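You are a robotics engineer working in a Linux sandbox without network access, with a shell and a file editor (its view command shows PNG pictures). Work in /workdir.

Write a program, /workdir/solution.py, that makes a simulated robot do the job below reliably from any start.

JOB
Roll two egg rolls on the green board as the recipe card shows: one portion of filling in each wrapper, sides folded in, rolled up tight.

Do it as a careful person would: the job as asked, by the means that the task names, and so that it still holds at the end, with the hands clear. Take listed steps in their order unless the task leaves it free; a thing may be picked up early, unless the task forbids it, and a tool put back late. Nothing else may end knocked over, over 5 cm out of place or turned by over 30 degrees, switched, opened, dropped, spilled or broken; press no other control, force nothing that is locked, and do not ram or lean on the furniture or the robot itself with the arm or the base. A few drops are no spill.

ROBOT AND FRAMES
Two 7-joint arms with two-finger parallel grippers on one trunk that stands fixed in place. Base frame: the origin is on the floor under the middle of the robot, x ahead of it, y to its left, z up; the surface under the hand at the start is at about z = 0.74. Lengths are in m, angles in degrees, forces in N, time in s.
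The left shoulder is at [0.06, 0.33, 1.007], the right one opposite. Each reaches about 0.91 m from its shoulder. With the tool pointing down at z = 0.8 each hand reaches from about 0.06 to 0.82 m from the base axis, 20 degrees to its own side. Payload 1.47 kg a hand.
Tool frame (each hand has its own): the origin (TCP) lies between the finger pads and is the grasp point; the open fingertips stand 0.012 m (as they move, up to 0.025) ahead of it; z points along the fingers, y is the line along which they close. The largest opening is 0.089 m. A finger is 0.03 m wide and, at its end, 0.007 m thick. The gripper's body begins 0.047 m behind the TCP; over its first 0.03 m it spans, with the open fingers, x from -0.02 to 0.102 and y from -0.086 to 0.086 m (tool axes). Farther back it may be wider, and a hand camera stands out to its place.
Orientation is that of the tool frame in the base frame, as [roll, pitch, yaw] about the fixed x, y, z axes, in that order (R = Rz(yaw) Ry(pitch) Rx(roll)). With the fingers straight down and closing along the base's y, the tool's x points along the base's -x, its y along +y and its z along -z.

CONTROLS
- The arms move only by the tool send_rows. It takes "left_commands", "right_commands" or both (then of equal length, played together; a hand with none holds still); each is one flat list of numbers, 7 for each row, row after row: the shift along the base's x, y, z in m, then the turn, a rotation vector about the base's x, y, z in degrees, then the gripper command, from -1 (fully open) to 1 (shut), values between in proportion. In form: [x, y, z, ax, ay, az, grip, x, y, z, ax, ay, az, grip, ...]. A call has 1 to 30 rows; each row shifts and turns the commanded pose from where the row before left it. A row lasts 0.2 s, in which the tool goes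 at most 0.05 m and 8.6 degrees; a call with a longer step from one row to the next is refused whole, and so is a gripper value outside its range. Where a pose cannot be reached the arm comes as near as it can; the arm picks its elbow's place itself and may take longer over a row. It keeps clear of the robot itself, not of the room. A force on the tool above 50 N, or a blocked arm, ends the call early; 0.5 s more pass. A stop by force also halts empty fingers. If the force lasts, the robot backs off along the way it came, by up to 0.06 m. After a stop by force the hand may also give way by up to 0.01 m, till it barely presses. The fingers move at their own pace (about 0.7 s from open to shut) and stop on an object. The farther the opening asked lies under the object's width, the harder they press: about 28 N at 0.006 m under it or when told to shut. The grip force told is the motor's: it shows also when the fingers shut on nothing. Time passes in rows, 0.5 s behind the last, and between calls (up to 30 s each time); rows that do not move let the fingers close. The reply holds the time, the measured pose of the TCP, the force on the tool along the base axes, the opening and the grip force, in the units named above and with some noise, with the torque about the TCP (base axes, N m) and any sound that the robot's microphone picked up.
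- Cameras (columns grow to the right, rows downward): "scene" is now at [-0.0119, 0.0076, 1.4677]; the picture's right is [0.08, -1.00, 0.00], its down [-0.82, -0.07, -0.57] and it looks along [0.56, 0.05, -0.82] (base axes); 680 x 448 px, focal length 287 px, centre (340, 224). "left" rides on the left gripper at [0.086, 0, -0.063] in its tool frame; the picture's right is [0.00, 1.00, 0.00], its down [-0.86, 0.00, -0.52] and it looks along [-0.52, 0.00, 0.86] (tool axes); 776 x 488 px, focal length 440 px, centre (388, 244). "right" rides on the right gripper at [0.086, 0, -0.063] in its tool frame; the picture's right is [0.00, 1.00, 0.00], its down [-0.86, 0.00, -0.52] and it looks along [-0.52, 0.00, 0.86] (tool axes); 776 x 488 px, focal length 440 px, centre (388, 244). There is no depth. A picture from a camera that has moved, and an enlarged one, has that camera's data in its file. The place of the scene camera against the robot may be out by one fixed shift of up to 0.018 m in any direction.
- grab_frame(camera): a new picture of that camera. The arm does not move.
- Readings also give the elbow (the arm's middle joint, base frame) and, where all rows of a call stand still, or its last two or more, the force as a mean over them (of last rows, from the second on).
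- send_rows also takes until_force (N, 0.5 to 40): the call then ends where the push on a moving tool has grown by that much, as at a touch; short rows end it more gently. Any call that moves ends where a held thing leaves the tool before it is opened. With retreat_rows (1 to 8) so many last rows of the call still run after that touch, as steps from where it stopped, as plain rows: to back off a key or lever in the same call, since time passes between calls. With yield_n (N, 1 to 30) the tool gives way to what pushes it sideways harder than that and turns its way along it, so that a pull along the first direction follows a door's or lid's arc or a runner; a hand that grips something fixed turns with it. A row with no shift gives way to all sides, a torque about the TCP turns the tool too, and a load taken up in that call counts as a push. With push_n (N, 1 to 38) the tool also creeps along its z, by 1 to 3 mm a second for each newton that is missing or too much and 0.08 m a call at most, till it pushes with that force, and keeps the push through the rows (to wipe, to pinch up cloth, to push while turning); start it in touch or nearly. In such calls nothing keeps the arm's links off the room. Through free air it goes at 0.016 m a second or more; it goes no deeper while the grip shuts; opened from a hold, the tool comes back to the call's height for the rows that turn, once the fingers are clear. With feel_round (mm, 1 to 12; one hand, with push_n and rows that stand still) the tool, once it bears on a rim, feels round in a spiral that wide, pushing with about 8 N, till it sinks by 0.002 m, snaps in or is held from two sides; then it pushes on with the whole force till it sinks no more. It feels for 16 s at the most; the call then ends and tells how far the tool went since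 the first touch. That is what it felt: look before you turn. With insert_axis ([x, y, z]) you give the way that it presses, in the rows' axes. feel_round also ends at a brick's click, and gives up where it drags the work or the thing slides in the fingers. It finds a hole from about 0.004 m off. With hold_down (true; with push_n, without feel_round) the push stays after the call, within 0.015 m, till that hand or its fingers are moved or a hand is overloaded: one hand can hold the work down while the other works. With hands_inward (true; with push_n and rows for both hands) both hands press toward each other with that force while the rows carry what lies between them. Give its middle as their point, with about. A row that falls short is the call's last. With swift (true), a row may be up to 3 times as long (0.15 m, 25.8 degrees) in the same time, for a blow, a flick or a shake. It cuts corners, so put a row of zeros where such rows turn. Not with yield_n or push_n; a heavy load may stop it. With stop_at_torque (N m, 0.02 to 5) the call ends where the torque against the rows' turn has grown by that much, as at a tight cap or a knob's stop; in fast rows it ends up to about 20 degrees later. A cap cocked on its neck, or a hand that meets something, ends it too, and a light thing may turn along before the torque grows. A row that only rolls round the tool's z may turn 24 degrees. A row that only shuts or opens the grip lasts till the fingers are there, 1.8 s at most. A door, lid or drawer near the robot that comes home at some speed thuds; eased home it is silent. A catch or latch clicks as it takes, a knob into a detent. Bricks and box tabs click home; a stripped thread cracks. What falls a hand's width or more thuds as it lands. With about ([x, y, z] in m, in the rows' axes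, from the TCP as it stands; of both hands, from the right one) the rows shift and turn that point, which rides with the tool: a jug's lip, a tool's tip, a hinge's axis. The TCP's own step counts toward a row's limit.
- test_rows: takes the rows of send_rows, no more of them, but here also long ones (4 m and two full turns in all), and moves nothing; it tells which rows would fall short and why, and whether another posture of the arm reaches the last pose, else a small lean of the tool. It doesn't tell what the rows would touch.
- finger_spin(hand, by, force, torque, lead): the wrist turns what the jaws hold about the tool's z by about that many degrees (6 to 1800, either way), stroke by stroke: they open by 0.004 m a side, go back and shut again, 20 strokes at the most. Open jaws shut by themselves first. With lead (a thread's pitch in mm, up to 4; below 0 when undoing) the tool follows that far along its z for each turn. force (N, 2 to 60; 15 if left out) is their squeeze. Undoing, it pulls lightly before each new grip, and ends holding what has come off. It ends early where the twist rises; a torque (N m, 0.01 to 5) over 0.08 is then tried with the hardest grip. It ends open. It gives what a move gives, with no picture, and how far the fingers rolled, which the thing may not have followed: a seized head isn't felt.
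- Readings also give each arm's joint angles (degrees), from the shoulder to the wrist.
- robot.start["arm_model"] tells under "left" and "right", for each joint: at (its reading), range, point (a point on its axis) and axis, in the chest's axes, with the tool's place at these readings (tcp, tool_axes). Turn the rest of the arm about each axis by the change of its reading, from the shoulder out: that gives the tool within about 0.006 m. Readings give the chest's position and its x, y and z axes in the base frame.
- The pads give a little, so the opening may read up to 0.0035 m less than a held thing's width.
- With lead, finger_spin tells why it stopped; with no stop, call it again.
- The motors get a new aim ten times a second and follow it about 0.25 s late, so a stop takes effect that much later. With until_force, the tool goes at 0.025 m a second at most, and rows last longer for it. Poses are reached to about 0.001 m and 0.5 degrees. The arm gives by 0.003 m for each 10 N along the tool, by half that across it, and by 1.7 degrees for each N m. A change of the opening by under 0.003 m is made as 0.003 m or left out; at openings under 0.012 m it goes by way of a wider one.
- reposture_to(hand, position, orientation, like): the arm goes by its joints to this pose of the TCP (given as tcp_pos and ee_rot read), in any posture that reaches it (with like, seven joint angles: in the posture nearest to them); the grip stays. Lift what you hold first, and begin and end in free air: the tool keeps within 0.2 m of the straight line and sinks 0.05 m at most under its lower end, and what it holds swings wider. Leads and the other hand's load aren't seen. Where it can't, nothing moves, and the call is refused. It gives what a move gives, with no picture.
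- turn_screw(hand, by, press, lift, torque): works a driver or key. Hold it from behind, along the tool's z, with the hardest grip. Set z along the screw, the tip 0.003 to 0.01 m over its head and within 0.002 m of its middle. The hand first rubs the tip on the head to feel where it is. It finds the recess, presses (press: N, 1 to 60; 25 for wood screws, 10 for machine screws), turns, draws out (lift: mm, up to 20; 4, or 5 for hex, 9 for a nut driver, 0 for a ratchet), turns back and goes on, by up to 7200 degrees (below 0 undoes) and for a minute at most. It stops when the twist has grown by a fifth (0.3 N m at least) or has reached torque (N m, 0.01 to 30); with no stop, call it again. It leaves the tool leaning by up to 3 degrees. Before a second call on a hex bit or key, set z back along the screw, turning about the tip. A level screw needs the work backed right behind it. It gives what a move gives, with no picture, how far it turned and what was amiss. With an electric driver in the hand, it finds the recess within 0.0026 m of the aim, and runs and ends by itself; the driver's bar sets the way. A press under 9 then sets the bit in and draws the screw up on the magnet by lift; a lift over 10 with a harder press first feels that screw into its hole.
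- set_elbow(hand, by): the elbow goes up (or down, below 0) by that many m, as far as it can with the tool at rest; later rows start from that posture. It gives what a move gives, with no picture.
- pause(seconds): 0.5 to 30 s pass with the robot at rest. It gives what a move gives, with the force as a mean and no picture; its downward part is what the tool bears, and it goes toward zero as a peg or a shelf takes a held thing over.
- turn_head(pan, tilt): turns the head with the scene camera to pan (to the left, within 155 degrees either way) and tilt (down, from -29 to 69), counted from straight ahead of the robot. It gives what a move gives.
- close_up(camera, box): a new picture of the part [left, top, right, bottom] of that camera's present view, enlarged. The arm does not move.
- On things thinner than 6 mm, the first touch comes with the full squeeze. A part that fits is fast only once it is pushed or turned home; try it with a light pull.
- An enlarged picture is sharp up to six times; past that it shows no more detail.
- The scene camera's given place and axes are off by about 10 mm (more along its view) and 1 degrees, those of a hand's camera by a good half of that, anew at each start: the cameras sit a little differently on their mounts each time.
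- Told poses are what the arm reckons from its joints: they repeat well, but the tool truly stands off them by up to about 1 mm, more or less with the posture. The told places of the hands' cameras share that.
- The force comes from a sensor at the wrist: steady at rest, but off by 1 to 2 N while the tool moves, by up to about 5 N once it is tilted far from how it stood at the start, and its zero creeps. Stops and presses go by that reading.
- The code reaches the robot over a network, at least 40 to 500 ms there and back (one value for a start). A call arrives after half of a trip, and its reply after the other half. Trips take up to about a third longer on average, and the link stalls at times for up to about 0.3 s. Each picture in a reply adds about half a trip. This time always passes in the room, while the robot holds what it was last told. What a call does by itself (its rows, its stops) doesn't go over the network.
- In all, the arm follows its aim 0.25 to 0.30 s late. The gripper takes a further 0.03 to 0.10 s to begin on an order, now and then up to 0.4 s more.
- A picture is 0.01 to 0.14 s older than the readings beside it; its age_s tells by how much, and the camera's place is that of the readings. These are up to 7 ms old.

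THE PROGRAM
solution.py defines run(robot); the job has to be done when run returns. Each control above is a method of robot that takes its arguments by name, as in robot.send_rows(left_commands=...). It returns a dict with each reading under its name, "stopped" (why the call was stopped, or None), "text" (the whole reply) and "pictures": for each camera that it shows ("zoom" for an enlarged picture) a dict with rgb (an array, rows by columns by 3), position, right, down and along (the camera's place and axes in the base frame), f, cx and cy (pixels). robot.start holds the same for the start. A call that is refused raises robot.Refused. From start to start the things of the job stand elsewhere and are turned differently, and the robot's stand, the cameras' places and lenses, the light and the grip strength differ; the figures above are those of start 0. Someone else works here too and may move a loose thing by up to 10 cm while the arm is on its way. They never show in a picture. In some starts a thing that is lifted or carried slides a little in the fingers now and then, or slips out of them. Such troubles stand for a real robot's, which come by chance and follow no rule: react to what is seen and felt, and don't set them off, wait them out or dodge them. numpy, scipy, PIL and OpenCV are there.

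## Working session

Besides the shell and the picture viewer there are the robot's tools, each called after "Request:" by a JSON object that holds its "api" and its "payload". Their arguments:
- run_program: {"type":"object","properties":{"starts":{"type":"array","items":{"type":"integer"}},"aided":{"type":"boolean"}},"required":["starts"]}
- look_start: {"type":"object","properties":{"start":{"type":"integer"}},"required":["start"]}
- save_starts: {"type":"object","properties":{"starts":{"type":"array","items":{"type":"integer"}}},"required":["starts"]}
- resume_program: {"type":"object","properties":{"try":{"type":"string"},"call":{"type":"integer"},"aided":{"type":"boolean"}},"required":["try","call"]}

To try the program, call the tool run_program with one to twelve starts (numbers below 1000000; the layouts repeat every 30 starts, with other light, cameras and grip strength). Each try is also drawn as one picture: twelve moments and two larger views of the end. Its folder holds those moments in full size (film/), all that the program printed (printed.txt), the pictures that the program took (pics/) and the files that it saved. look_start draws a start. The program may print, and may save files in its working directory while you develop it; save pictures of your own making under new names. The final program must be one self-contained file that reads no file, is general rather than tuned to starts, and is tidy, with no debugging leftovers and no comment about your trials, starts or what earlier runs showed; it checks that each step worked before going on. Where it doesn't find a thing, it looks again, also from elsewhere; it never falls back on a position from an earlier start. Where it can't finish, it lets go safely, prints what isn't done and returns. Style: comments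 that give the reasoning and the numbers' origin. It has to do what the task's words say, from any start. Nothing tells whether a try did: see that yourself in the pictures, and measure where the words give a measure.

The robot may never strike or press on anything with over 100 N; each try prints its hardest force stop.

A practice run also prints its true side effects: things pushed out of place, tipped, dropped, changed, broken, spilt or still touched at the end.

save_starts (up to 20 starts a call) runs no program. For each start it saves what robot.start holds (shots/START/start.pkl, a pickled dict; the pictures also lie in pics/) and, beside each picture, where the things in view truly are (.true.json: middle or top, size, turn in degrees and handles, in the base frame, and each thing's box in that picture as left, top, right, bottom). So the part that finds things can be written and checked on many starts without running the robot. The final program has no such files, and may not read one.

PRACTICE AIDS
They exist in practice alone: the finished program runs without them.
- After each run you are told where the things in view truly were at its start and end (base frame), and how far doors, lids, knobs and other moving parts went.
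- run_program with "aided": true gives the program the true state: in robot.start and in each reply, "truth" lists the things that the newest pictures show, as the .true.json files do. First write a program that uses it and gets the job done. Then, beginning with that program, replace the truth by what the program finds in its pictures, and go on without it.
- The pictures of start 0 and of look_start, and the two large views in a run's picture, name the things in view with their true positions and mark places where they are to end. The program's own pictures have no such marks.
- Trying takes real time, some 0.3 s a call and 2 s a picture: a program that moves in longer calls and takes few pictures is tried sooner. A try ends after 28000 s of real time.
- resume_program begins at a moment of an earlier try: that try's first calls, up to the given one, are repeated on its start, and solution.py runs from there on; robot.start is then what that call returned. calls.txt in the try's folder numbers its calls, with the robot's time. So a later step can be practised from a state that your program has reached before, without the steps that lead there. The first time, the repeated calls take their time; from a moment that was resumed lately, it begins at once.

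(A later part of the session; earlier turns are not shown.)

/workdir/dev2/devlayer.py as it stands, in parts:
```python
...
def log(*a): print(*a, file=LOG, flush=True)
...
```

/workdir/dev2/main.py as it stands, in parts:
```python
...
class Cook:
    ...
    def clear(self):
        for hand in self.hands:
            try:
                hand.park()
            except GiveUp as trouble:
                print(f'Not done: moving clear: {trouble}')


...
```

Request:
{"api": "run_program", "payload": {"starts": [0,1,2,3,4,5,6,7,8,9,10,11], "aided": true}}

```text
start 0: the program ran to its end; ended at 709 s after 440 calls; force stops 0; side effects: none; picture: runs/032_start0/film.png
truly, at the start (base frame, m): square wrapper middle [0.513, 0.282, 0.753], its own corners [[0.416, 0.399, 0.753], [0.396, 0.185, 0.753], [0.61, 0.165, 0.753], [0.63, 0.379, 0.753]], 100% lying open; square wrapper middle [0.489, 0.033, 0.753], its own corners [[0.392, 0.15, 0.753], [0.372, -0.064, 0.753], [0.586, -0.084, 0.753], [0.606, 0.13, 0.753]], 100% lying open; pork filling portion middle [0.545, -0.25, 0.756], turned -67.0 degrees; pork filling portion middle [0.609, -0.223, 0.756], turned -67.0 degrees; green rolling board middle [0.501, 0.157, 0.746], turned -95.0 degrees; square filling dish middle [0.577, -0.236, 0.746], turned -67.0 degrees; recipe card middle [0.799, 0.079, 0.873], turned -89.0 degrees; mini egg roll middle [0.44, -0.51, 0.757], turned 0.0 degrees; mini egg roll middle [0.56, -0.51, 0.757], turned 0.0 degrees; mini egg roll middle [0.44, -0.562, 0.757], turned 0.0 degrees
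truly, at the end (base frame, m): square wrapper middle [0.549, 0.171, 0.773], its own corners [[0.548, 0.204, 0.793], [0.573, 0.149, 0.78], [0.562, 0.175, 0.755], [0.559, 0.178, 0.755]], 12% lying open; square wrapper middle [0.486, 0.02, 0.763], its own corners [[0.477, 0.059, 0.757], [0.47, -0.047, 0.759], [0.563, 0.026, 0.755], [0.567, 0.025, 0.766]], 32% lying open; mini egg roll middle [0.44, -0.51, 0.757], turned 0.0 degrees; mini egg roll middle [0.44, -0.562, 0.757], turned 0.0 degrees; mini egg roll middle [0.44, -0.614, 0.757], turned 0.0 degrees; mini egg roll middle [0.44, -0.666, 0.757], turned 0.0 degrees; small baking sheet middle [0.5, -0.588, 0.745], turned -90.0 degrees; mini egg roll middle [0.56, -0.51, 0.757], turned 0.0 degrees; mini egg roll middle [0.56, -0.562, 0.757], turned 0.0 degrees; rack leg middle [0.43, -0.8, 0.783], turned -90.0 degrees; mini egg roll middle [0.56, -0.614, 0.757], turned 0.0 degrees; mini egg roll middle [0.56, -0.666, 0.757], turned 0.0 degrees; rack leg middle [0.43, -0.84, 0.783], turned -90.0 degrees
Not done: the right roll: stroke limit

start 1: the program ran to its end; ended at 486 s after 234 calls; force stops 0; side effects: none; picture: runs/032_start1/film.png
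truly, at the start (base frame, m): square wrapper middle [0.609, 0.299, 0.753], its own corners [[0.51, 0.414, 0.753], [0.494, 0.2, 0.753], [0.709, 0.184, 0.753], [0.724, 0.399, 0.753]], 100% lying open; square wrapper middle [0.591, 0.05, 0.753], its own corners [[0.492, 0.165, 0.753], [0.476, -0.05, 0.753], [0.691, -0.065, 0.753], [0.706, 0.149, 0.753]], 100% lying open; pork filling portion middle [0.604, -0.251, 0.756], turned -98.0 degrees; pork filling portion middle [0.673, -0.26, 0.756], turned -98.0 degrees; green rolling board middle [0.6, 0.175, 0.746], turned -94.0 degrees; square filling dish middle [0.639, -0.255, 0.746], turned -98.0 degrees
truly, at the end (base frame, m): square wrapper middle [0.609, 0.299, 0.753], its own corners [[0.51, 0.414, 0.753], [0.494, 0.2, 0.753], [0.709, 0.184, 0.753], [0.724, 0.399, 0.753]], 100% lying open; square wrapper middle [0.646, 0.042, 0.761], its own corners [[0.641, 0.084, 0.758], [0.631, -0.011, 0.759], [0.729, 0.036, 0.755], [0.728, 0.032, 0.757]], 34% lying open; pork filling portion middle [0.537, 0.302, 0.765], turned -94.0 degrees; pork filling portion middle [0.62, 0.043, 0.769], turned -91.0 degrees; green rolling board middle [0.6, 0.175, 0.746], turned -94.0 degrees; recipe card middle [0.933, 0.057, 0.873], turned -102.0 degrees; square filling dish middle [0.639, -0.255, 0.746], turned -98.0 degrees
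Not done: the right roll: the right arm does not reach [0.69  0.036 0.85 ]
Not done: the left roll: the right arm does not reach [0.68  0.033 0.91 ]
Not done: moving clear: the right arm does not reach [0.676 0.03  0.91 ]

start 2: the program ran to its end; ended at 720 s after 415 calls; force stops 0; side effects: none; picture: runs/032_start2/film.png
truly, at the start (base frame, m): square wrapper middle [0.566, 0.341, 0.753], its own corners [[0.456, 0.447, 0.753], [0.46, 0.232, 0.753], [0.675, 0.236, 0.753], [0.671, 0.451, 0.753]], 100% lying open; square wrapper middle [0.571, 0.091, 0.753], its own corners [[0.461, 0.197, 0.753], [0.465, -0.018, 0.753], [0.68, -0.014, 0.753], [0.676, 0.201, 0.753]], 100% lying open; pork filling portion middle [0.496, -0.155, 0.756], turned -91.0 degrees; pork filling portion middle [0.566, -0.156, 0.756], turned -91.0 degrees; green rolling board middle [0.568, 0.216, 0.746], turned -89.0 degrees; square filling dish middle [0.531, -0.155, 0.746], turned -91.0 degrees; mini egg roll middle [0.49, -0.41, 0.757], turned 0.0 degrees; mini egg roll middle [0.61, -0.41, 0.757], turned 0.0 degrees; recipe card middle [0.86, 0.279, 0.873], turned -95.0 degrees
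truly, at the end (base frame, m): square wrapper middle [0.573, 0.235, 0.768], its own corners [[0.554, 0.243, 0.774], [0.558, 0.221, 0.774], [0.621, 0.242, 0.754], [0.615, 0.251, 0.766]], 19% lying open; square wrapper middle [0.631, 0.091, 0.77], its own corners [[0.643, 0.139, 0.782], [0.649, 0.021, 0.755], [0.619, 0.097, 0.755], [0.627, 0.082, 0.755]], 14% lying open; mini egg roll middle [0.49, -0.514, 0.757], turned 0.0 degrees; mini egg roll middle [0.49, -0.566, 0.757], turned 0.0 degrees; mini egg roll middle [0.49, -0.462, 0.757], turned 0.0 degrees; rack leg middle [0.48, -0.7, 0.783], turned -90.0 degrees; mini egg roll middle [0.49, -0.41, 0.757], turned 0.0 degrees; rack leg middle [0.48, -0.74, 0.783], turned -90.0 degrees; small baking sheet middle [0.55, -0.488, 0.745], turned -90.0 degrees; leg block middle [0.48, -0.76, 0.75], turned -90.0 degrees; mini egg roll middle [0.61, -0.514, 0.757], turned 0.0 degrees; mini egg roll middle [0.61, -0.566, 0.757], turned 0.0 degrees; mini egg roll middle [0.61, -0.462, 0.757], turned 0.0 degrees; mini egg roll middle [0.61, -0.41, 0.757], turned 0.0 degrees
Not done: the left roll: stroke limit

start 3: the program ran to its end; ended at 659 s after 365 calls; force stops 0; side effects: none; picture: runs/032_start3/film.png
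truly, at the start (base frame, m): square wrapper middle [0.618, 0.304, 0.753], its own corners [[0.522, 0.422, 0.753], [0.5, 0.208, 0.753], [0.714, 0.186, 0.753], [0.736, 0.4, 0.753]], 100% lying open; square wrapper middle [0.593, 0.055, 0.753], its own corners [[0.497, 0.173, 0.753], [0.475, -0.041, 0.753], [0.689, -0.063, 0.753], [0.711, 0.151, 0.753]], 100% lying open; pork filling portion middle [0.544, -0.243, 0.756], turned -59.0 degrees; pork filling portion middle [0.604, -0.207, 0.756], turned -59.0 degrees; green rolling board middle [0.605, 0.179, 0.746], turned -96.0 degrees; square filling dish middle [0.574, -0.225, 0.746], turned -59.0 degrees; mini egg roll middle [0.54, -0.46, 0.757], turned 0.0 degrees
truly, at the end (base frame, m): square wrapper middle [0.594, 0.221, 0.76], its own corners [[0.546, 0.226, 0.784], [0.505, 0.207, 0.774], [0.688, 0.242, 0.755], [0.696, 0.226, 0.756]], 47% lying open; square wrapper middle [0.651, 0.032, 0.772], its own corners [[0.681, 0.064, 0.773], [0.658, -0.019, 0.769], [0.648, 0.054, 0.754], [0.657, 0.035, 0.754]], 13% lying open; pork filling portion middle [0.525, 0.21, 0.765], turned -101.0 degrees; mini egg roll middle [0.54, -0.512, 0.757], turned 0.0 degrees; mini egg roll middle [0.54, -0.564, 0.757], turned 0.0 degrees; mini egg roll middle [0.54, -0.46, 0.757], turned 0.0 degrees; mini egg roll middle [0.54, -0.616, 0.757], turned 0.0 degrees; rack leg middle [0.53, -0.75, 0.783], turned -90.0 degrees; small baking sheet middle [0.6, -0.538, 0.745], turned -90.0 degrees; rack leg middle [0.53, -0.79, 0.783], turned -90.0 degrees
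Not done: the left roll: the left arm does not reach [0.498 0.218 0.807]

start 4: the program ran to its end; ended at 717 s after 392 calls; force stops 0; side effects: none; picture: runs/032_start4/film.png
truly, at the start (base frame, m): square wrapper middle [0.59, 0.209, 0.753], its own corners [[0.49, 0.323, 0.753], [0.476, 0.109, 0.753], [0.69, 0.094, 0.753], [0.705, 0.309, 0.753]], 100% lying open; square wrapper middle [0.574, -0.041, 0.753], its own corners [[0.474, 0.074, 0.753], [0.459, -0.141, 0.753], [0.674, -0.155, 0.753], [0.688, 0.059, 0.753]], 100% lying open; pork filling portion middle [0.585, -0.306, 0.756], turned -74.0 degrees; pork filling portion middle [0.652, -0.286, 0.756], turned -74.0 degrees; green rolling board middle [0.582, 0.084, 0.746], turned -94.0 degrees; square filling dish middle [0.619, -0.296, 0.746], turned -74.0 degrees
truly, at the end (base frame, m): square wrapper middle [0.638, 0.129, 0.772], its own corners [[0.655, 0.164, 0.775], [0.659, 0.068, 0.77], [0.644, 0.131, 0.754], [0.636, 0.134, 0.757]], 13% lying open; square wrapper middle [0.636, -0.061, 0.766], its own corners [[0.619, -0.016, 0.765], [0.602, -0.104, 0.767], [0.701, -0.063, 0.754], [0.698, -0.059, 0.765]], 26% lying open; mini egg roll middle [0.54, -0.56, 0.757], turned 0.0 degrees; mini egg roll middle [0.54, -0.612, 0.757], turned 0.0 degrees; mini egg roll middle [0.54, -0.664, 0.757], turned 0.0 degrees; mini egg roll middle [0.54, -0.716, 0.757], turned 0.0 degrees; small baking sheet middle [0.6, -0.638, 0.745], turned -90.0 degrees
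Not done: the right roll: the left arm does not reach [ 0.685 -0.083  0.85 ]

start 5: the program ran to its end; ended at 767 s after 460 calls; force stops 0; side effects: none; picture: runs/032_start5/film.png
truly, at the start (base frame, m): square wrapper middle [0.566, 0.349, 0.753], its own corners [[0.462, 0.46, 0.753], [0.456, 0.245, 0.753], [0.671, 0.238, 0.753], [0.677, 0.453, 0.753]], 100% lying open; square wrapper middle [0.559, 0.099, 0.753], its own corners [[0.455, 0.21, 0.753], [0.448, -0.005, 0.753], [0.663, -0.011, 0.753], [0.67, 0.203, 0.753]], 100% lying open; pork filling portion middle [0.538, -0.165, 0.756], turned -112.0 degrees; pork filling portion middle [0.603, -0.191, 0.756], turned -112.0 degrees; square filling dish middle [0.571, -0.178, 0.746], turned -112.0 degrees; green rolling board middle [0.563, 0.224, 0.746], turned -92.0 degrees; mini egg roll middle [0.54, -0.46, 0.757], turned 0.0 degrees
truly, at the end (base frame, m): square wrapper middle [0.546, 0.26, 0.762], its own corners [[0.513, 0.255, 0.763], [0.551, 0.201, 0.753], [0.6, 0.312, 0.755], [0.617, 0.304, 0.756]], 34% lying open; square wrapper middle [0.532, 0.096, 0.762], its own corners [[0.52, 0.113, 0.759], [0.52, 0.06, 0.756], [0.62, 0.096, 0.755], [0.613, 0.091, 0.763]], 37% lying open; pork filling portion middle [0.512, 0.098, 0.77], turned -84.0 degrees; mini egg roll middle [0.54, -0.512, 0.757], turned 0.0 degrees; mini egg roll middle [0.54, -0.564, 0.757], turned 0.0 degrees; mini egg roll middle [0.54, -0.46, 0.757], turned 0.0 degrees; mini egg roll middle [0.54, -0.616, 0.757], turned 0.0 degrees; small baking sheet middle [0.6, -0.538, 0.745], turned -90.0 degrees
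Not done: the right roll: stroke limit
Not done: the left roll: stroke limit

start 6: the program ran to its end; ended at 429 s after 222 calls; force stops 0; side effects: none; picture: runs/032_start6/film.png
truly, at the start (base frame, m): square wrapper middle [0.513, 0.287, 0.753], its own corners [[0.407, 0.396, 0.753], [0.405, 0.181, 0.753], [0.62, 0.179, 0.753], [0.622, 0.394, 0.753]], 100% lying open; square wrapper middle [0.511, 0.037, 0.753], its own corners [[0.405, 0.146, 0.753], [0.403, -0.069, 0.753], [0.618, -0.071, 0.753], [0.62, 0.144, 0.753]], 100% lying open; pork filling portion middle [0.472, -0.218, 0.756], turned -96.0 degrees; pork filling portion middle [0.541, -0.226, 0.756], turned -96.0 degrees; green rolling board middle [0.512, 0.162, 0.746], turned -91.0 degrees; square filling dish middle [0.506, -0.222, 0.746], turned -96.0 degrees; mini egg roll middle [0.49, -0.46, 0.757], turned 0.0 degrees; mini egg roll middle [0.49, -0.512, 0.757], turned 0.0 degrees
truly, at the end (base frame, m): square wrapper middle [0.524, 0.199, 0.758], its own corners [[0.434, 0.169, 0.77], [0.497, 0.143, 0.799], [0.62, 0.244, 0.755], [0.616, 0.22, 0.757]], 49% lying open; square wrapper middle [0.511, 0.032, 0.758], its own corners [[0.409, 0.057, 0.767], [0.431, -0.013, 0.778], [0.62, 0.024, 0.755], [0.602, 0.011, 0.758]], 50% lying open; pork filling portion middle [0.459, 0.166, 0.766], turned -59.0 degrees; pork filling portion middle [0.442, 0.041, 0.765], turned -83.0 degrees; mini egg roll middle [0.49, -0.512, 0.757], turned 0.0 degrees; mini egg roll middle [0.49, -0.564, 0.757], turned 0.0 degrees; mini egg roll middle [0.49, -0.46, 0.757], turned 0.0 degrees; mini egg roll middle [0.49, -0.616, 0.757], turned 0.0 degrees; rack leg middle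 [0.48, -0.75, 0.783], turned -90.0 degrees; small baking sheet middle [0.55, -0.538, 0.745], turned -90.0 degrees; mini egg roll middle [0.61, -0.512, 0.757], turned 0.0 degrees; mini egg roll middle [0.61, -0.564, 0.757], turned 0.0 degrees; mini egg roll middle [0.61, -0.46, 0.757], turned 0.0 degrees; mini egg roll middle [0.61, -0.616, 0.757], turned 0.0 degrees; leg block middle [0.48, -0.81, 0.75], turned -90.0 degrees
Not done: the right roll: the right arm met something: stopped in row 6 (right hand): the arm was blocked (arm near the robot's body); the commanded pose is now the measured one
Not done: the left roll: the left arm met something: stopped in row 7 (left hand): the arm was blocked (hand on something outside); the commanded pose is now the measured one

start 7: the program ran to its end; ended at 365 s after 181 calls; force stops 0; side effects: none; picture: runs/032_start7/film.png
truly, at the start (base frame, m): square wrapper middle [0.482, 0.239, 0.753], its own corners [[0.375, 0.348, 0.753], [0.373, 0.133, 0.753], [0.588, 0.13, 0.753], [0.59, 0.345, 0.753]], 100% lying open; square wrapper middle [0.479, -0.011, 0.753], its own corners [[0.373, 0.098, 0.753], [0.371, -0.117, 0.753], [0.586, -0.12, 0.753], [0.588, 0.095, 0.753]], 100% lying open; pork filling portion middle [0.499, -0.268, 0.756], turned -78.0 degrees; pork filling portion middle [0.568, -0.253, 0.756], turned -78.0 degrees; square filling dish middle [0.534, -0.261, 0.746], turned -78.0 degrees; green rolling board middle [0.481, 0.114, 0.746], turned -91.0 degrees; mini egg roll middle [0.51, -0.51, 0.757], turned 0.0 degrees; mini egg roll middle [0.39, -0.51, 0.757], turned 0.0 degrees; mini egg roll middle [0.51, -0.562, 0.757], turned 0.0 degrees; recipe card middle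 [0.783, 0.137, 0.873], turned -86.0 degrees; mini egg roll middle [0.39, -0.562, 0.757], turned 0.0 degrees; small baking sheet middle [0.45, -0.588, 0.745], turned -90.0 degrees; mini egg roll middle [0.51, -0.614, 0.757], turned 0.0 degrees; mini egg roll middle [0.39, -0.614, 0.757], turned 0.0 degrees
truly, at the end (base frame, m): square wrapper middle [0.482, 0.239, 0.753], its own corners [[0.375, 0.348, 0.753], [0.373, 0.133, 0.753], [0.588, 0.13, 0.753], [0.59, 0.345, 0.753]], 100% lying open; square wrapper middle [0.479, -0.011, 0.753], its own corners [[0.373, 0.098, 0.753], [0.371, -0.117, 0.753], [0.586, -0.12, 0.753], [0.588, 0.095, 0.753]], 100% lying open; pork filling portion middle [0.499, -0.268, 0.756], turned -78.0 degrees; pork filling portion middle [0.408, 0.226, 0.765], turned -82.0 degrees; mini egg roll middle [0.39, -0.51, 0.757], turned 0.0 degrees; mini egg roll middle [0.39, -0.562, 0.757], turned 0.0 degrees; mini egg roll middle [0.39, -0.614, 0.757], turned 0.0 degrees; mini egg roll middle [0.39, -0.666, 0.757], turned 0.0 degrees; small baking sheet middle [0.45, -0.588, 0.745], turned -90.0 degrees; mini egg roll middle [0.51, -0.51, 0.757], turned 0.0 degrees; mini egg roll middle [0.51, -0.562, 0.757], turned 0.0 degrees; mini egg roll middle [0.51, -0.614, 0.757], turned 0.0 degrees; mini egg roll middle [0.51, -0.666, 0.757], turned 0.0 degrees; leg block middle [0.38, -0.86, 0.75], turned -90.0 degrees
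Not done: the filling would not stay in its place

start 8: the program ran to its end; ended at 539 s after 312 calls; force stops 0; side effects: none; picture: runs/032_start8/film.png
truly, at the start (base frame, m): square wrapper middle [0.484, 0.233, 0.753], its own corners [[0.365, 0.327, 0.753], [0.389, 0.114, 0.753], [0.603, 0.139, 0.753], [0.578, 0.352, 0.753]], 100% lying open; square wrapper middle [0.512, -0.015, 0.753], its own corners [[0.393, 0.079, 0.753], [0.418, -0.135, 0.753], [0.632, -0.11, 0.753], [0.607, 0.104, 0.753]], 100% lying open; pork filling portion middle [0.384, -0.321, 0.756], turned -89.0 degrees; pork filling portion middle [0.454, -0.32, 0.756], turned -89.0 degrees; green rolling board middle [0.498, 0.109, 0.746], turned -83.0 degrees; square filling dish middle [0.419, -0.321, 0.746], turned -89.0 degrees; recipe card middle [0.782, 0.055, 0.873], turned -89.0 degrees; mini egg roll middle [0.44, -0.56, 0.757], turned 0.0 degrees
truly, at the end (base frame, m): square wrapper middle [0.547, 0.167, 0.771], its own corners [[0.563, 0.193, 0.764], [0.557, 0.126, 0.757], [0.546, 0.156, 0.753], [0.524, 0.178, 0.752]], 16% lying open; square wrapper middle [0.516, -0.02, 0.758], its own corners [[0.424, -0.024, 0.784], [0.428, -0.034, 0.776], [0.62, -0.006, 0.755], [0.62, -0.011, 0.757]], 51% lying open; pork filling portion middle [0.445, -0.028, 0.765], turned -83.0 degrees; mini egg roll middle [0.44, -0.56, 0.757], turned 0.0 degrees; mini egg roll middle [0.44, -0.612, 0.757], turned 0.0 degrees; mini egg roll middle [0.44, -0.664, 0.757], turned 0.0 degrees; mini egg roll middle [0.44, -0.716, 0.757], turned 0.0 degrees; square filling dish middle [0.419, -0.321, 0.746], turned -89.0 degrees; small baking sheet middle [0.5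, -0.638, 0.745], turned -90.0 degrees; mini egg roll middle [0.56, -0.56, 0.757], turned 0.0 degrees; mini egg roll middle [0.56, -0.612, 0.757], turned 0.0 degrees; mini egg roll middle [0.56, -0.664, 0.757], turned 0.0 degrees; rack leg middle [0.43, -0.85, 0.783], turned -90.0 degrees; mini egg roll middle [0.56, -0.716, 0.757], turned 0.0 degrees
Not done: the right roll: the left arm met something: stopped in row 4 (left hand): the arm was blocked (arm near the robot's body); the commanded pose is now the measured one

start 9: the program ran to its end; ended at 562 s after 349 calls; force stops 0; side effects: none; picture: runs/032_start9/film.png
truly, at the start (base frame, m): square wrapper middle [0.516, 0.345, 0.753], its own corners [[0.425, 0.467, 0.753], [0.394, 0.255, 0.753], [0.607, 0.223, 0.753], [0.638, 0.436, 0.753]], 100% lying open; square wrapper middle [0.48, 0.098, 0.753], its own corners [[0.389, 0.22, 0.753], [0.358, 0.007, 0.753], [0.57, -0.024, 0.753], [0.602, 0.189, 0.753]], 100% lying open; pork filling portion middle [0.513, -0.214, 0.756], turned -110.0 degrees; pork filling portion middle [0.579, -0.238, 0.756], turned -110.0 degrees; green rolling board middle [0.498, 0.222, 0.746], turned -98.0 degrees; square filling dish middle [0.546, -0.226, 0.746], turned -110.0 degrees; mini egg roll middle [0.44, -0.46, 0.757], turned 0.0 degrees; mini egg roll middle [0.56, -0.46, 0.757], turned 0.0 degrees; recipe card middle [0.828, 0.166, 0.873], turned -83.0 degrees; mini egg roll middle [0.44, -0.512, 0.757], turned 0.0 degrees
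truly, at the end (base frame, m): square wrapper middle [0.545, 0.236, 0.772], its own corners [[0.551, 0.298, 0.785], [0.573, 0.187, 0.784], [0.562, 0.23, 0.755], [0.554, 0.251, 0.758]], 13% lying open; square wrapper middle [0.374, 0.005, 0.753], its own corners [[0.275, -0.004, 0.76], [0.281, -0.012, 0.742], [0.478, 0.018, 0.755], [0.479, 0.016, 0.757]], 50% lying open; pork filling portion middle [0.414, 0.069, 0.767], turned -18.0 degrees; mini egg roll middle [0.44, -0.512, 0.757], turned 0.0 degrees; mini egg roll middle [0.44, -0.564, 0.757], turned 0.0 degrees; mini egg roll middle [0.44, -0.46, 0.757], turned 0.0 degrees; mini egg roll middle [0.44, -0.616, 0.757], turned 0.0 degrees; small baking sheet middle [0.5, -0.538, 0.745], turned -90.0 degrees; mini egg roll middle [0.56, -0.512, 0.757], turned 0.0 degrees; mini egg roll middle [0.56, -0.564, 0.757], turned 0.0 degrees; mini egg roll middle [0.56, -0.46, 0.757], turned 0.0 degrees; mini egg roll middle [0.56, -0.616, 0.757], turned 0.0 degrees; leg block middle [0.43, -0.81, 0.75], turned -90.0 degrees

start 10: the program ran to its end; ended at 635 s after 360 calls; force stops 0; side effects: none; picture: runs/032_start10/film.png
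truly, at the start (base frame, m): square wrapper middle [0.398, 0.272, 0.753], its own corners [[0.299, 0.388, 0.753], [0.283, 0.173, 0.753], [0.497, 0.156, 0.753], [0.514, 0.371, 0.753]], 100% lying open; square wrapper middle [0.379, 0.023, 0.753], its own corners [[0.28, 0.138, 0.753], [0.263, -0.076, 0.753], [0.477, -0.093, 0.753], [0.494, 0.122, 0.753]], 100% lying open; pork filling portion middle [0.452, -0.261, 0.756], turned -84.0 degrees; pork filling portion middle [0.522, -0.254, 0.756], turned -84.0 degrees; square filling dish middle [0.487, -0.257, 0.746], turned -84.0 degrees; green rolling board middle [0.388, 0.147, 0.746], turned -94.0 degrees; recipe card middle [0.693, 0.191, 0.873], turned -86.0 degrees; mini egg roll middle [0.46, -0.51, 0.757], turned 0.0 degrees; mini egg roll middle [0.34, -0.51, 0.757], turned 0.0 degrees
truly, at the end (base frame, m): square wrapper middle [0.38, 0.167, 0.759], its own corners [[0.267, 0.185, 0.784], [0.294, 0.148, 0.776], [0.484, 0.194, 0.755], [0.455, 0.132, 0.762]], 48% lying open; square wrapper middle [0.348, 0.015, 0.762], its own corners [[0.345, 0.034, 0.759], [0.332, -0.032, 0.758], [0.428, 0.006, 0.755], [0.424, 0.002, 0.76]], 32% lying open; pork filling portion middle [0.312, 0.161, 0.765], turned -79.0 degrees; mini egg roll middle [0.34, -0.51, 0.757], turned 0.0 degrees; mini egg roll middle [0.34, -0.562, 0.757], turned 0.0 degrees; mini egg roll middle [0.34, -0.614, 0.757], turned 0.0 degrees; mini egg roll middle [0.34, -0.666, 0.757], turned 0.0 degrees; small baking sheet middle [0.4, -0.588, 0.745], turned -90.0 degrees; mini egg roll middle [0.46, -0.51, 0.757], turned 0.0 degrees; mini egg roll middle [0.46, -0.562, 0.757], turned 0.0 degrees; mini egg roll middle [0.46, -0.614,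 0.757], turned 0.0 degrees; mini egg roll middle [0.46, -0.666, 0.757], turned 0.0 degrees; leg block middle [0.33, -0.86, 0.75], turned -90.0 degrees; square filling dish middle [0.487, -0.257, 0.746], turned -84.0 degrees
Not done: the right roll: stroke limit
Not done: the left roll: the left arm does not reach [0.329 0.166 0.808]

start 11: the program ran to its end; ended at 525 s after 289 calls; force stops 1, the hardest at 50 N; side effects: rolling board was pushed out of place; picture: runs/032_start11/film.png
truly, at the start (base frame, m): square wrapper middle [0.516, 0.208, 0.753], its own corners [[0.398, 0.303, 0.753], [0.421, 0.089, 0.753], [0.634, 0.112, 0.753], [0.612, 0.326, 0.753]], 100% lying open; square wrapper middle [0.542, -0.041, 0.753], its own corners [[0.424, 0.055, 0.753], [0.447, -0.159, 0.753], [0.661, -0.137, 0.753], [0.638, 0.077, 0.753]], 100% lying open; pork filling portion middle [0.483, -0.33, 0.756], turned -68.0 degrees; pork filling portion middle [0.548, -0.304, 0.756], turned -68.0 degrees; square filling dish middle [0.516, -0.317, 0.746], turned -68.0 degrees; mini egg roll middle [0.49, -0.56, 0.757], turned 0.0 degrees; green rolling board middle [0.529, 0.083, 0.746], turned -84.0 degrees; mini egg roll middle [0.61, -0.56, 0.757], turned 0.0 degrees; mini egg roll middle [0.49, -0.612, 0.757], turned 0.0 degrees; mini egg roll middle [0.61, -0.612, 0.757], turned 0.0 degrees; small baking sheet middle [0.55, -0.638, 0.745], turned -90.0 degrees; mini egg roll middle [0.49, -0.664, 0.757], turned 0.0 degrees
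truly, at the end (base frame, m): square wrapper middle [0.742, 0.248, 0.755], its own corners [[0.633, 0.274, 0.764], [0.652, 0.187, 0.753], [0.858, 0.164, 0.753], [0.844, 0.271, 0.755]], 75% lying open; square wrapper middle [0.769, 0.002, 0.76], its own corners [[0.68, -0.002, 0.765], [0.695, -0.051, 0.8], [0.858, 0.021, 0.748], [0.866, 0.016, 0.761]], 47% lying open; pork filling portion middle [0.7, -0.009, 0.765], turned -77.0 degrees; pork filling portion middle [0.688, 0.239, 0.765], turned -15.0 degrees; mini egg roll middle [0.49, -0.56, 0.757], turned 0.0 degrees; mini egg roll middle [0.49, -0.612, 0.757], turned 0.0 degrees; mini egg roll middle [0.49, -0.664, 0.757], turned 0.0 degrees; mini egg roll middle [0.49, -0.716, 0.757], turned 0.0 degrees; small baking sheet middle [0.55, -0.638, 0.745], turned -90.0 degrees; square filling dish middle [0.516, -0.317, 0.746], turned -68.0 degrees; mini egg roll middle [0.61, -0.56, 0.757], turned 0.0 degrees; mini egg roll middle [0.61, -0.612, 0.757], turned 0.0 degrees
Not done: the right roll: the left arm met something: stopped in row 5 (left hand): the force on the tool passed its limit at 50 N (the readings are from after the stop); the commanded pose is now the measured one
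Not done: the left roll: the right arm met something: stopped in row 5 (right hand): the arm was blocked (hand on something outside); the commanded pose is now the measured one
```

```bash
cd /workdir/runs; cat > ../dev2/an.py <<'EOF'
import sys,re,glob
for d in sorted(glob.glob('/workdir/runs/%s_*'%sys.argv[1]),key=lambda x:int(x.split('start')[1])):
    if len(sys.argv)>2 and d.split('start')[1] not in sys.argv[2:]: continue
    cur=[]
    def flush():
        if cur: print('     z',' '.join('%2.0f'%(c[0]*1000) for c in cur),'|mu',' '.join('%3.0f'%(c[1]*100) for c in cur),'|core',' '.join('%3.0f'%(c[2]*1000) for c in cur),'|tilt',' '.join('%3s'%c[3] for c in cur)); cur.clear()
    for l in open(d+'/log.txt'):
        if l.startswith('stroke'):
            m=re.search(r'z (\S+) F (\S+) (\S+) (\S+)',l); k=re.search(r'core (\S+) z \S+ tilt (\S+)',l)
            cur.append((float(m[1]),float(m[2])/max(1,float(m[4])),float(k[1]) if k else float('nan'),k[2] if k else '?'))
            continue
        if l.startswith('   .'): continue
        flush()
        if l.startswith('=='): print(d.split('_')[-1],l.strip(),end=' ')
        if l.startswith('PARAMS'): print(re.sub(r"[':,{}]",'',l[7:]).strip())
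        if l.startswith('packet') and not re.search(r' [RL]01 ',l):
            m=re.search(r'(\w\d\d) at .* L (\S+) W (\S+)',l); k=re.search(r'core \[(\S+), (\S+)\] skew (\S+) tilt (\S+)',l); w=re.search(r'far \[(\S+), .* top (\S+)',l)
            print('  ',m[1],'L',m[2],'W',m[3],('f-c %.3f skew %s tilt %s'%(float(w[1])-float(k[1]),k[3],k[4]) if k and w else ''),'top',w[2] if w else '')
    flush()
EOF
python3 ../dev2/an.py 032
```

```text
start0 == R left gap 0.032 n1 (28 10) f1 10 w1 0.065 n2 (32 14) f2 7 ex 0.018 pace 0.0018
   R02 L 0.210 W 0.104 f-c 0.178 skew -1 tilt 0 top 0.057
     z 47 43 34 32 34 38 39 |mu -13  -9 -16 -20 -16  -4   2 |core  31  41  42  52  62  73  84 |tilt   1  31  32  69 103 143 180
   R03 L 0.156 W 0.133 f-c 0.125 skew -4 tilt 175 top 0.034
   R04 L 0.156 W 0.134 f-c 0.126 skew -4 tilt 175 top 0.034
     z 52 46 33 28 32 33 36 |mu   6 -14  -4 -35 -18 -15 -46 |core  28  38  37  44  56  67  89 |tilt 177 148 151 137 100  66  63
   R05 L 0.126 W 0.129 f-c 0.093 skew -2 tilt 90 top 0.043
   R06 L 0.127 W 0.129 f-c 0.094 skew -1 tilt 93 top 0.043
     z 55 51 44 40 35 39 43 |mu  -8  29  10  -6 -23 -22  -5 |core  30  42  54  64  71  83  95 |tilt  92  55  17  16  35  68 103
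   R07 L 0.116 W 0.130 f-c 0.096 skew 5 tilt 145 top 0.044
     z 45 35 26 27 29 31 33 |mu  12  -5 -40 -42 -37 -46 -43 |core  16  18  23  46  71  96 122 |tilt 147 143 143 143 146 147 147
   R08 L 0.108 W 0.126 f-c 0.099 skew -6 tilt 170 top 0.041
   R09 L 0.132 W 0.126 f-c 0.099 skew -6 tilt 171 top 0.041
start0 == L left gap 0.036 n1 (12 12) f1 7 w1 0.055 n2 (15 15) f2 10 ex 0.01 pace 0.0011
   L02 L 0.212 W 0.104 f-c 0.177 skew -1 tilt 1 top 0.054
     z 44 43 41 41 40 40 38 |mu  -3 -23 -29  -5  -0  -5 -19 |core  35  46  51  60  70  82  93 |tilt   1  34  49  85 120 155 173
   L03 L 0.150 W 0.122 f-c 0.125 skew -1 tilt 169 top 0.034
   L04 L 0.150 W 0.122 f-c 0.124 skew -0 tilt 169 top 0.034
     z 49 45 45 46 39 37 36 |mu  17 -10 -16   2  23  -4 -33 |core  26  38  49  62  75  87  94 |tilt 173 147 116  80  43   6  11
   L05 L 0.084 W 0.120 f-c 0.061 skew -0 tilt 19 top 0.036
     z 51 48 46 44 43 43 43 |mu  14 -22 -31 -36 -43 -38 -45 |core  25  35  41  51  70  93 115 |tilt  15  14  28  29  31  30  31
   L06 L 0.085 W 0.122 f-c 0.061 skew -1 tilt 47 top 0.038
   L07 L 0.083 W 0.121 f-c 0.061 skew -1 tilt 48 top 0.039
     z 53 48 47 43 43 45 44 |mu  24   0 -13 -14 -31 -12  14 |core  25  34  44  48  58  71  83 |tilt  44  11  20  28  47  74 102
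   L08 L 0.050 W 0.124 f-c 0.011 skew 1 tilt 64 top 0.046
start1 == R left gap 0.032 n1 (12 12) f1 10 w1 0.065 n2 (32 14) f2 7 ex 0.018 pace 0.0011
   R02 L 0.210 W 0.103 f-c 0.182 skew -3 tilt 0 top 0.055
     z 43 43 42 41 39 39 37 |mu -15 -14 -12 -13  -8  -8  -5 |core  30  41  49  58  66  78  90 |tilt   2  36  59  84 118 147 179
   R03 L 0.150 W 0.125 f-c 0.128 skew -4 tilt 156 top 0.036
   R04 L 0.151 W 0.126 f-c 0.129 skew -5 tilt 156 top 0.036
     z 52 45 41 27 29 32 35 |mu  20   9 -19 -12 -13 -44 -45 |core  23  36  46  36  47  64  91 |tilt 160 158 133 178 143 139 143
   R05 L 0.141 W 0.128 f-c 0.113 skew 0 tilt 177 top 0.040
   R06 L 0.140 W 0.128 f-c 0.113 skew 0 tilt 177 top 0.040
     z 51 47 34 28 30 32 33 |mu  -6  -7  85 -32 -37 -36 -35 |core  31  40  37  45  69  95 121 |tilt 175 146 166 161 162 165 169
   R07 L 0.132 W 0.128 f-c 0.108 skew 2 tilt 176 top 0.038
start1 == L left start2 == R left gap 0.032 n1 (28 10) f1 10 w1 0.055 n2 (32 14) f2 10 ex 0.01 pace 0.0018
   R02 L 0.212 W 0.104 f-c 0.177 skew -2 tilt 0 top 0.055
     z 48 44 35 32 34 38 40 |mu  -9 -17 -13  -9 -12 -11 -23 |core  31  40  40  51  63  74  84 |tilt   4  32  32  75 117 154 171
   R03 L 0.158 W 0.136 f-c 0.124 skew -3 tilt 165 top 0.046
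   R04 L 0.158 W 0.136 f-c 0.124 skew -3 tilt 165 top 0.046
     z 53 49 42 39 34 38 39 |mu -12   9  -7  10  10 -12 -29 |core  31  43  49  62  73  85  96 |tilt 163 123 108  70  37   2  38
   R05 L 0.088 W 0.142 f-c 0.061 skew -1 tilt 26 top 0.040
     z 56 50 46 42 38 40 43 |mu  21   9  10  14  19 -17   1 |core  24  33  44  56  66  78  91 |tilt  29  55  86 115 149 176 153
   R06 L 0.055 W 0.137 f-c -0.008 skew -1 tilt 160 top 0.040
start2 == L left gap 0.036 n1 (12 12) f1 7 w1 0.065 n2 (15 15) f2 7 ex 0.018 pace 0.0011
   L02 L 0.210 W 0.104 f-c 0.177 skew 0 tilt 29 top 0.058
     z 45 45 45 45 41 36 39 |mu  -8   2 -11   6  28 -32 -41 |core  35  46  56  67  78  90 107 |tilt  31  65  97 135 168 166 151
   L03 L 0.147 W 0.114 f-c 0.123 skew -1 tilt 174 top 0.044
   L04 L 0.148 W 0.115 f-c 0.123 skew -1 tilt 172 top 0.046
     z 49 46 46 47 42 41 39 |mu  18  -9 -21  -6   3  -2 -35 |core  24  36  49  61  72  85  96 |tilt 176 146 114  83  52  18   9
   L05 L 0.086 W 0.120 f-c 0.064 skew -0 tilt 41 top 0.042
     z 35 34 34 33 34 34 33 |mu  44 -38 -42 -35 -40 -37 -40 |core -24  -4  21  45  70  93 119 |tilt 180 173 173 173 173 173 173
   L06 L 0.076 W 0.120 f-c 0.102 skew -1 tilt 178 top 0.035
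   L07 L 0.132 W 0.121 f-c 0.104 skew -1 tilt 177 top 0.035
     z 48 48 48 48 42 40 42 |mu   5 -29 -24  -3  13 -15 -16 |core  26  37  48  60  72  84  97 |tilt 180 148 123  92  61  29   2
   L08 L 0.074 W 0.119 f-c 0.051 skew 1 tilt 65 top 0.044
   L09 L 0.074 W 0.119 f-c 0.051 skew -0 tilt 65 top 0.044
start3 == R left gap 0.032 n1 (12 12) f1 7 w1 0.065 n2 (15 15) f2 7 ex 0.01 pace 0.0011
   R02 L 0.211 W 0.104 f-c 0.176 skew -3 tilt 0 top 0.055
     z 43 42 39 40 38 38 37 |mu -15 -24 -26  -5 -11  -5 -21 |core  33  43  47  57  67  80  91 |tilt   1  36  46  82 125 160 166
   R03 L 0.153 W 0.127 f-c 0.122 skew 4 tilt 177 top 0.034
   R04 L 0.153 W 0.127 f-c 0.123 skew 4 tilt 177 top 0.034
     z 47 46 45 44 41 38 38 |mu  15 -13 -10 -11  15  -6 -24 |core  29  40  53  66  77  88  99 |tilt 179 143 109  71  31   4  34
   R05 L 0.086 W 0.134 f-c 0.060 skew 1 tilt 4 top 0.036
     z 51 49 49 50 47 42 40 |mu   5 -22 -26 -21   9  -0  12 |core  24  34  44  55  68  80  93 |tilt   6  36  62  85 115 142 172
   R06 L 0.056 W 0.122 f-c -0.005 skew -2 tilt 154 top 0.040
start3 == L left gap 0.036 n1 (28 10) f1 10 w1 0.055 n2 (32 14) f2 10 ex 0.018 pace 0.0018
   L02 L 0.212 W 0.105 f-c 0.172 skew -5 tilt 1 top 0.057
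     z 47 43 36 28 33 35 38 |mu -14 -17 -18 -34 -41 -43 -33 |core  35  45  47  47  62  84 105 |tilt   2  34  36  38  61  61  63
   L03 L 0.166 W 0.118 f-c 0.156 skew 14 tilt 17 top 0.044
   L04 L 0.178 W 0.120 f-c 0.155 skew 16 tilt 5 top 0.046
     z 37 37 37 37 37 38 38 |mu -24 -50 -10 -20   0 -10 -20 |core  28  28  28  28  28  29  29 |tilt   2   1   1   1   1   1   2
start4 == R right gap 0.036 n1 (12 12) f1 10 w1 0.055 n2 (32 14) f2 7 ex 0.01 pace 0.0011
   R02 L 0.210 W 0.104 f-c 0.179 skew 2 tilt 0 top 0.056
     z 44 43 42 41 37 38 39 |mu  -1 -17 -18   2 -21 -23 -31 |core  33  44  52  55  62  75  87 |tilt   3  37  60 114 161 170 140
   R03 L 0.164 W 0.142 f-c 0.135 skew -7 tilt 172 top 0.037
   R04 L 0.164 W 0.142 f-c 0.136 skew -7 tilt 172 top 0.037
     z 52 46 40 37 37 37 38 |mu   9   0  -6   2 -11   6 -22 |core  26  34  44  55  69  83  94 |tilt 171 147 119  90  53  11  20
   R05 L 0.105 W 0.136 f-c 0.076 skew 6 tilt 17 top 0.039
     z 54 47 43 34 36 38 40 |mu  22  11  -8 -21 -45 -43 -43 |core  25  36  45  48  70  95 122 |tilt  12  26  51  50  50  48  45
   R06 L 0.096 W 0.136 f-c 0.070 skew 3 tilt 23 top 0.040
start4 == L left gap 0.032 n1 (28 10) f1 7 w1 0.065 n2 (15 15) f2 10 ex 0.018 pace 0.0018
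   L02 L 0.210 W 0.106 f-c 0.177 skew 3 tilt 1 top 0.056
     z 47 42 34 31 35 40 42 |mu  -8 -23 -29 -25  -9  -3  -7 |core  30  39  38  46  57  68  81 |tilt   1  33  31  63  97 128 159
   L03 L 0.158 W 0.135 f-c 0.126 skew 1 tilt 177 top 0.037
   L04 L 0.158 W 0.135 f-c 0.125 skew 1 tilt 176 top 0.037
     z 48 46 45 44 39 37 38 |mu  13  -5  -1  -6  24 -17 -28 |core  27  40  53  65  77  88 100 |tilt 179 139 102  67  29   5  36
   L05 L 0.096 W 0.136 f-c 0.066 skew 2 tilt 17 top 0.039
     z 53 48 46 41 38 38 38 |mu  22  -2 -34 -30 -33 -43 -42 |core  25  38  45  39  49  68  93 |tilt  12  25  45   2  29  30  30
   L06 L 0.086 W 0.140 f-c 0.059 skew 1 tilt 27 top 0.040
   L07 L 0.086 W 0.140 f-c 0.059 skew 1 tilt 27 top 0.040
     z 52 48 46 45 44 46 42 |mu  13 -11 -30  -3 -24  -3  -3 |core  25  36  43  55  64  78  91 |tilt  21  15  31  61  64  94 123
   L08 L 0.054 W 0.134 f-c -0.002 skew -1 tilt 108 top 0.042
start5 == R left gap 0.032 n1 (12 12) f1 10 w1 0.055 n2 (32 14) f2 10 ex 0.018 pace 0.0018
   R02 L 0.210 W 0.104 f-c 0.179 skew -3 tilt 30 top 0.057
     z 46 47 46 43 41 39 43 |mu -20  -0  -8 -11  -0 -41 -20 |core  30  42  53  58  70  82  95 |tilt  32  67  97 144 173 146 116
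   R03 L 0.155 W 0.116 f-c 0.132 skew -2 tilt 177 top 0.040
   R04 L 0.154 W 0.116 f-c 0.132 skew -3 tilt 177 top 0.041
     z 50 44 41 32 28 31 35 |mu  16  -6  -4 -70 -30 -44 -44 |core  20  31  44  26  37  61  87 |tilt 173 139 103 178 146 147 149
   R05 L 0.150 W 0.117 f-c 0.121 skew 2 tilt 170 top 0.034
   R06 L 0.150 W 0.117 f-c 0.121 skew 2 tilt 172 top 0.034
     z 51 46 40 27 26 29 34 |mu  -9  -7  -5  22 -35 -43 -45 |core  28  38  47  27  38  61  87 |tilt 172 139 116 161 162 163 166
   R07 L 0.146 W 0.118 f-c 0.115 skew 3 tilt 176 top 0.035
   R08 L 0.146 W 0.118 f-c 0.116 skew 3 tilt 176 top 0.035
     z 51 47 42 29 28 31 34 |mu  -1  -6  -7  -0 -10 -40 -35 |core  29  40  50  33  45  61  87 |tilt 178 145 118 162 157 142 145
   R09 L 0.139 W 0.123 f-c 0.104 skew 2 tilt 179 top 0.038
   R10 L 0.141 W 0.124 f-c 0.104 skew 2 tilt 179 top 0.038
start5 == L left gap 0.036 n1 (28 10) f1 7 w1 0.065 n2 (15 15) f2 7 ex 0.01 pace 0.0011
   L02 L 0.212 W 0.104 f-c 0.176 skew -4 tilt 1 top 0.053
     z 47 42 34 29 32 34 37 |mu  -4 -16 -37 -27 -46 -43 -67 |core  34  43  44  50  69  90 110 |tilt   1  31  32  47  53  51  52
   L03 L 0.175 W 0.112 f-c 0.169 skew 2 tilt 1 top 0.045
   L04 L 0.208 W 0.110 f-c 0.170 skew -3 tilt 0 top 0.044
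     z 48 44 35 35 30 32 37 |mu  -3  -2 -25 -11 -46 -56 -44 |core  34  42  43  53  62  81  98 |tilt   1  26  26  58  20  19  27
   L05 L 0.203 W 0.116 f-c 0.169 skew -3 tilt 28 top 0.050
     z 48 43 38 38 30 36 39 |mu  -2  -7 -30 -10 -22 -42 -42 |core  30  37  44  52  41  50  73 |tilt  23   1  27  51   7  30  28
   L06 L 0.160 W 0.136 f-c 0.154 skew 12 tilt 32 top 0.040
   L07 L 0.165 W 0.137 f-c 0.154 skew 13 tilt 32 top 0.040
     z 43 44 44 42 40 36 34 |mu  -7 -12 -15 -11  -2   4 -28 |core  26  35  44  57  71  84  96 |tilt  28  17  45  76 110 148 177
   L08 L 0.128 W 0.146 f-c 0.093 skew 1 tilt 143 top 0.039
   L09 L 0.128 W 0.148 f-c 0.094 skew 1 tilt 142 top 0.039
start6 == R left gap 0.036 n1 (12 12) f1 10 w1 0.065 n2 (15 15) f2 7 ex 0.018 pace 0.0011
   R02 L 0.215 W 0.112 f-c 0.174 skew 4 tilt 1 top 0.053
     z 44 43 |mu -11 -17 |core  36  47 |tilt   2  37
start6 == L left gap 0.032 n1 (28 10) f1 7 w1 0.055 n2 (32 14) f2 10 ex 0.01 pace 0.0018
   L02 L 0.212 W 0.105 f-c 0.177 skew 1 tilt 1 top 0.055
     z 48 44 35 32 34 38 40 |mu   8   0 -31 -16 -23 -17 -30 |core  31  41  41  49  59  69  81 |tilt   0  31  32  75 118 159 168
   L03 L 0.189 W 0.120 f-c 0.169 skew 13 tilt 41 top 0.041
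     z 48 |mu -17 |core  13 |tilt  37
start8 == R right gap 0.036 n1 (12 12) f1 7 w1 0.065 n2 (32 14) f2 10 ex 0.01 pace 0.0018
   R02 L 0.211 W 0.104 f-c 0.177 skew 2 tilt 1 top 0.058
     z 44 43 |mu  -3 -19 |core  34  46 |tilt   1  38
start8 == L left gap 0.032 n1 (28 10) f1 10 w1 0.055 n2 (15 15) f2 7 ex 0.018 pace 0.0011
   L02 L 0.211 W 0.104 f-c 0.178 skew 2 tilt 0 top 0.056
     z 48 43 34 32 34 40 40 |mu  -3 -13  -5  -8 -28 -10 -10 |core  30  39  39  49  59  70  82 |tilt   2  32  31  77 111 152 176
   L03 L 0.159 W 0.126 f-c 0.132 skew 3 tilt 165 top 0.046
   L04 L 0.158 W 0.126 f-c 0.132 skew 2 tilt 163 top 0.046
     z 50 46 43 39 42 42 37 |mu   7   7   0 -23 -16   2 -47 |core  19  32  45  54  69  80  93 |tilt 159 152 115  93  56  20   6
   L05 L 0.096 W 0.126 f-c 0.068 skew -3 tilt 8 top 0.039
     z 53 49 47 38 39 38 38 |mu  23 -11 -36 -26 -38 -44 -40 |core  24  36  46  42  49  72  99 |tilt   4  30  54  14  29  31  30
   L06 L 0.082 W 0.130 f-c 0.053 skew -4 tilt 7 top 0.037
   L07 L 0.081 W 0.130 f-c 0.053 skew -3 tilt 7 top 0.037
     z 52 49 49 51 46 43 39 |mu  16 -23 -28 -11   9   0 -16 |core  25  35  45  57  70  84  95 |tilt   5  25  45  74 102 130 161
   L08 L 0.063 W 0.132 f-c -0.017 skew -5 tilt 137 top 0.038
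start9 == R left gap 0.036 n1 (12 12) f1 7 w1 0.065 n2 (32 14) f2 10 ex 0.018 pace 0.0018
   R02 L 0.209 W 0.104 f-c 0.177 skew 0 tilt 0 top 0.054
     z 43 43 38 36 38 42 40 |mu -15 -13 -33 -34 -20  -5  -3 |core  36  47  47  54  66  78  93 |tilt   1  39  32  56  88 123 154
   R03 L 0.038 W 0.139 f-c 0.037 skew 38 tilt 141 top 0.163
start9 == L left gap 0.032 n1 (28 10) f1 10 w1 0.055 n2 (15 15) f2 7 ex 0.01 pace 0.0011
   L02 L 0.211 W 0.103 f-c 0.179 skew 1 tilt 1 top 0.056
     z 47 43 36 31 35 39 40 |mu  -4  -8 -11 -21 -16  -8  -5 |core  30  40  42  48  57  68  79 |tilt   1  31  32  60  85 120 156
   L03 L 0.155 W 0.131 f-c 0.129 skew 0 tilt 156 top 0.036
   L04 L 0.154 W 0.130 f-c 0.130 skew 0 tilt 156 top 0.036
     z 49 45 44 45 41 38 38 |mu  13  -6 -20  -8  16  -1 -22 |core  26  38  50  64  76  88  98 |tilt 160 159 121  84  47  13  19
   L05 L 0.095 W 0.131 f-c 0.071 skew 0 tilt 32 top 0.040
     z 53 49 46 39 40 39 39 |mu  20   1 -21 -14 -39 -46 -49 |core  24  36  46  41  52  66  92 |tilt  29   7  36   2  29  25  25
   L06 L 0.082 W 0.140 f-c 0.057 skew 0 tilt 28 top 0.040
   L07 L 0.080 W 0.140 f-c 0.057 skew 0 tilt 28 top 0.040
     z 53 49 47 48 45 44 44 |mu  19  -8 -30 -31  -6 -22   6 |core  25  34  41  51  62  73  85 |tilt  24   6  26  46  68  90 114
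   L08 L 0.047 W 0.134 f-c 0.012 skew 0 tilt 70 top 0.043
start10 == R left gap 0.036 n1 (12 12) f1 7 w1 0.055 n2 (32 14) f2 10 ex 0.018 pace 0.0011
   R02 L 0.212 W 0.104 f-c 0.175 skew -1 tilt 1 top 0.055
     z 44 43 41 36 38 42 42 |mu   2 -20   0 -56 -40  -4   6 |core  35  46  47  51  62  73  84 |tilt   0  34  31  39  66 102 133
   R03 L 0.157 W 0.129 f-c 0.134 skew 4 tilt 117 top 0.045
   R04 L 0.157 W 0.129 f-c 0.134 skew 4 tilt 116 top 0.046
     z 54 43 38 27 28 31 34 |mu  27  38 -11  12  -6 -36 -39 |core  22  31  43  35  45  64  89 |tilt 126 175 147 177 144 138 140
   R05 L 0.139 W 0.125 f-c 0.109 skew 1 tilt 177 top 0.037
   R06 L 0.139 W 0.125 f-c 0.108 skew 1 tilt 177 top 0.037
     z 51 46 37 27 26 30 34 |mu   1   8 -19 -28 -28 -41 -46 |core  29  39  42  42  42  65  90 |tilt 179 151 147 159 166 165 168
   R07 L 0.127 W 0.120 f-c 0.102 skew -0 tilt 174 top 0.038
   R08 L 0.128 W 0.121 f-c 0.101 skew -0 tilt 174 top 0.038
     z 51 45 34 30 32 34 36 |mu  25  -9  -0 -42 -40 -41 -42 |core  27  36  36  46  71  95 121 |tilt 178 152 156 151 153 154 155
   R09 L 0.128 W 0.121 f-c 0.099 skew -0 tilt 169 top 0.038
   R10 L 0.127 W 0.120 f-c 0.099 skew -0 tilt 169 top 0.038
start10 == L left gap 0.032 n1 (28 10) f1 10 w1 0.065 n2 (15 15) f2 7 ex 0.01 pace 0.0018
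   L02 L 0.214 W 0.116 f-c 0.160 skew 7 tilt 0 top 0.054
     z 46 42 38 38 39 39 39 |mu  14   2  20  10  20  10  10 |core  32  40  35  35  35  35  35 |tilt   1  30   1   1   1   1   1
start11 == R right gap 0.032 n1 (12 12) f1 7 w1 0.065 n2 (15 15) f2 7 ex 0.01 pace 0.0018
   R02 L 0.210 W 0.104 f-c 0.179 skew 0 tilt 0 top 0.054
     z 43 43 40 36 36 36 36 |mu -13 -17 -30 -49 -43 -42 -46 |core  30  42  42  48  65  88 111 |tilt   1  40  32  51  63  63  63
   R03 L 0.178 W 0.108 f-c 0.174 skew -2 tilt 1 top 0.047
     z 25 23 22 22 22 22 23 |mu   0 -94 -90 -94 -113 -97 -95 |core  33  44  63  87 108 130 152 |tilt   1   1   1   1   1   1   2
   R04 L 0.183 W 0.109 f-c 0.173 skew -4 tilt 1 top 0.047
     z 28 23 |mu   0 -106 |core  35  44 |tilt   1   1
start11 == L left gap 0.036 n1 (28 10) f1 10 w1 0.055 n2 (32 14) f2 10 ex 0.018 pace 0.0011
   L02 L 0.211 W 0.142 f-c 0.178 skew 15 tilt 30 top 0.053
     z 46 35 24 23 26 29 32 |mu  10 -21 -45 -34 -63 -71 -88 |core  38  45  45  67  84 104 124 |tilt  31  32   1   3  12  15  19
   L03 L 0.212 W 0.143 f-c 0.161 skew 64 tilt 0 top 0.032
     z 30 23 23 22 22 21 21 |mu -10 -43 -41 -68 -106 -94 -264 |core  55  73  94 113 130 153 159 |tilt   0   0   0   0   0   0   0
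```

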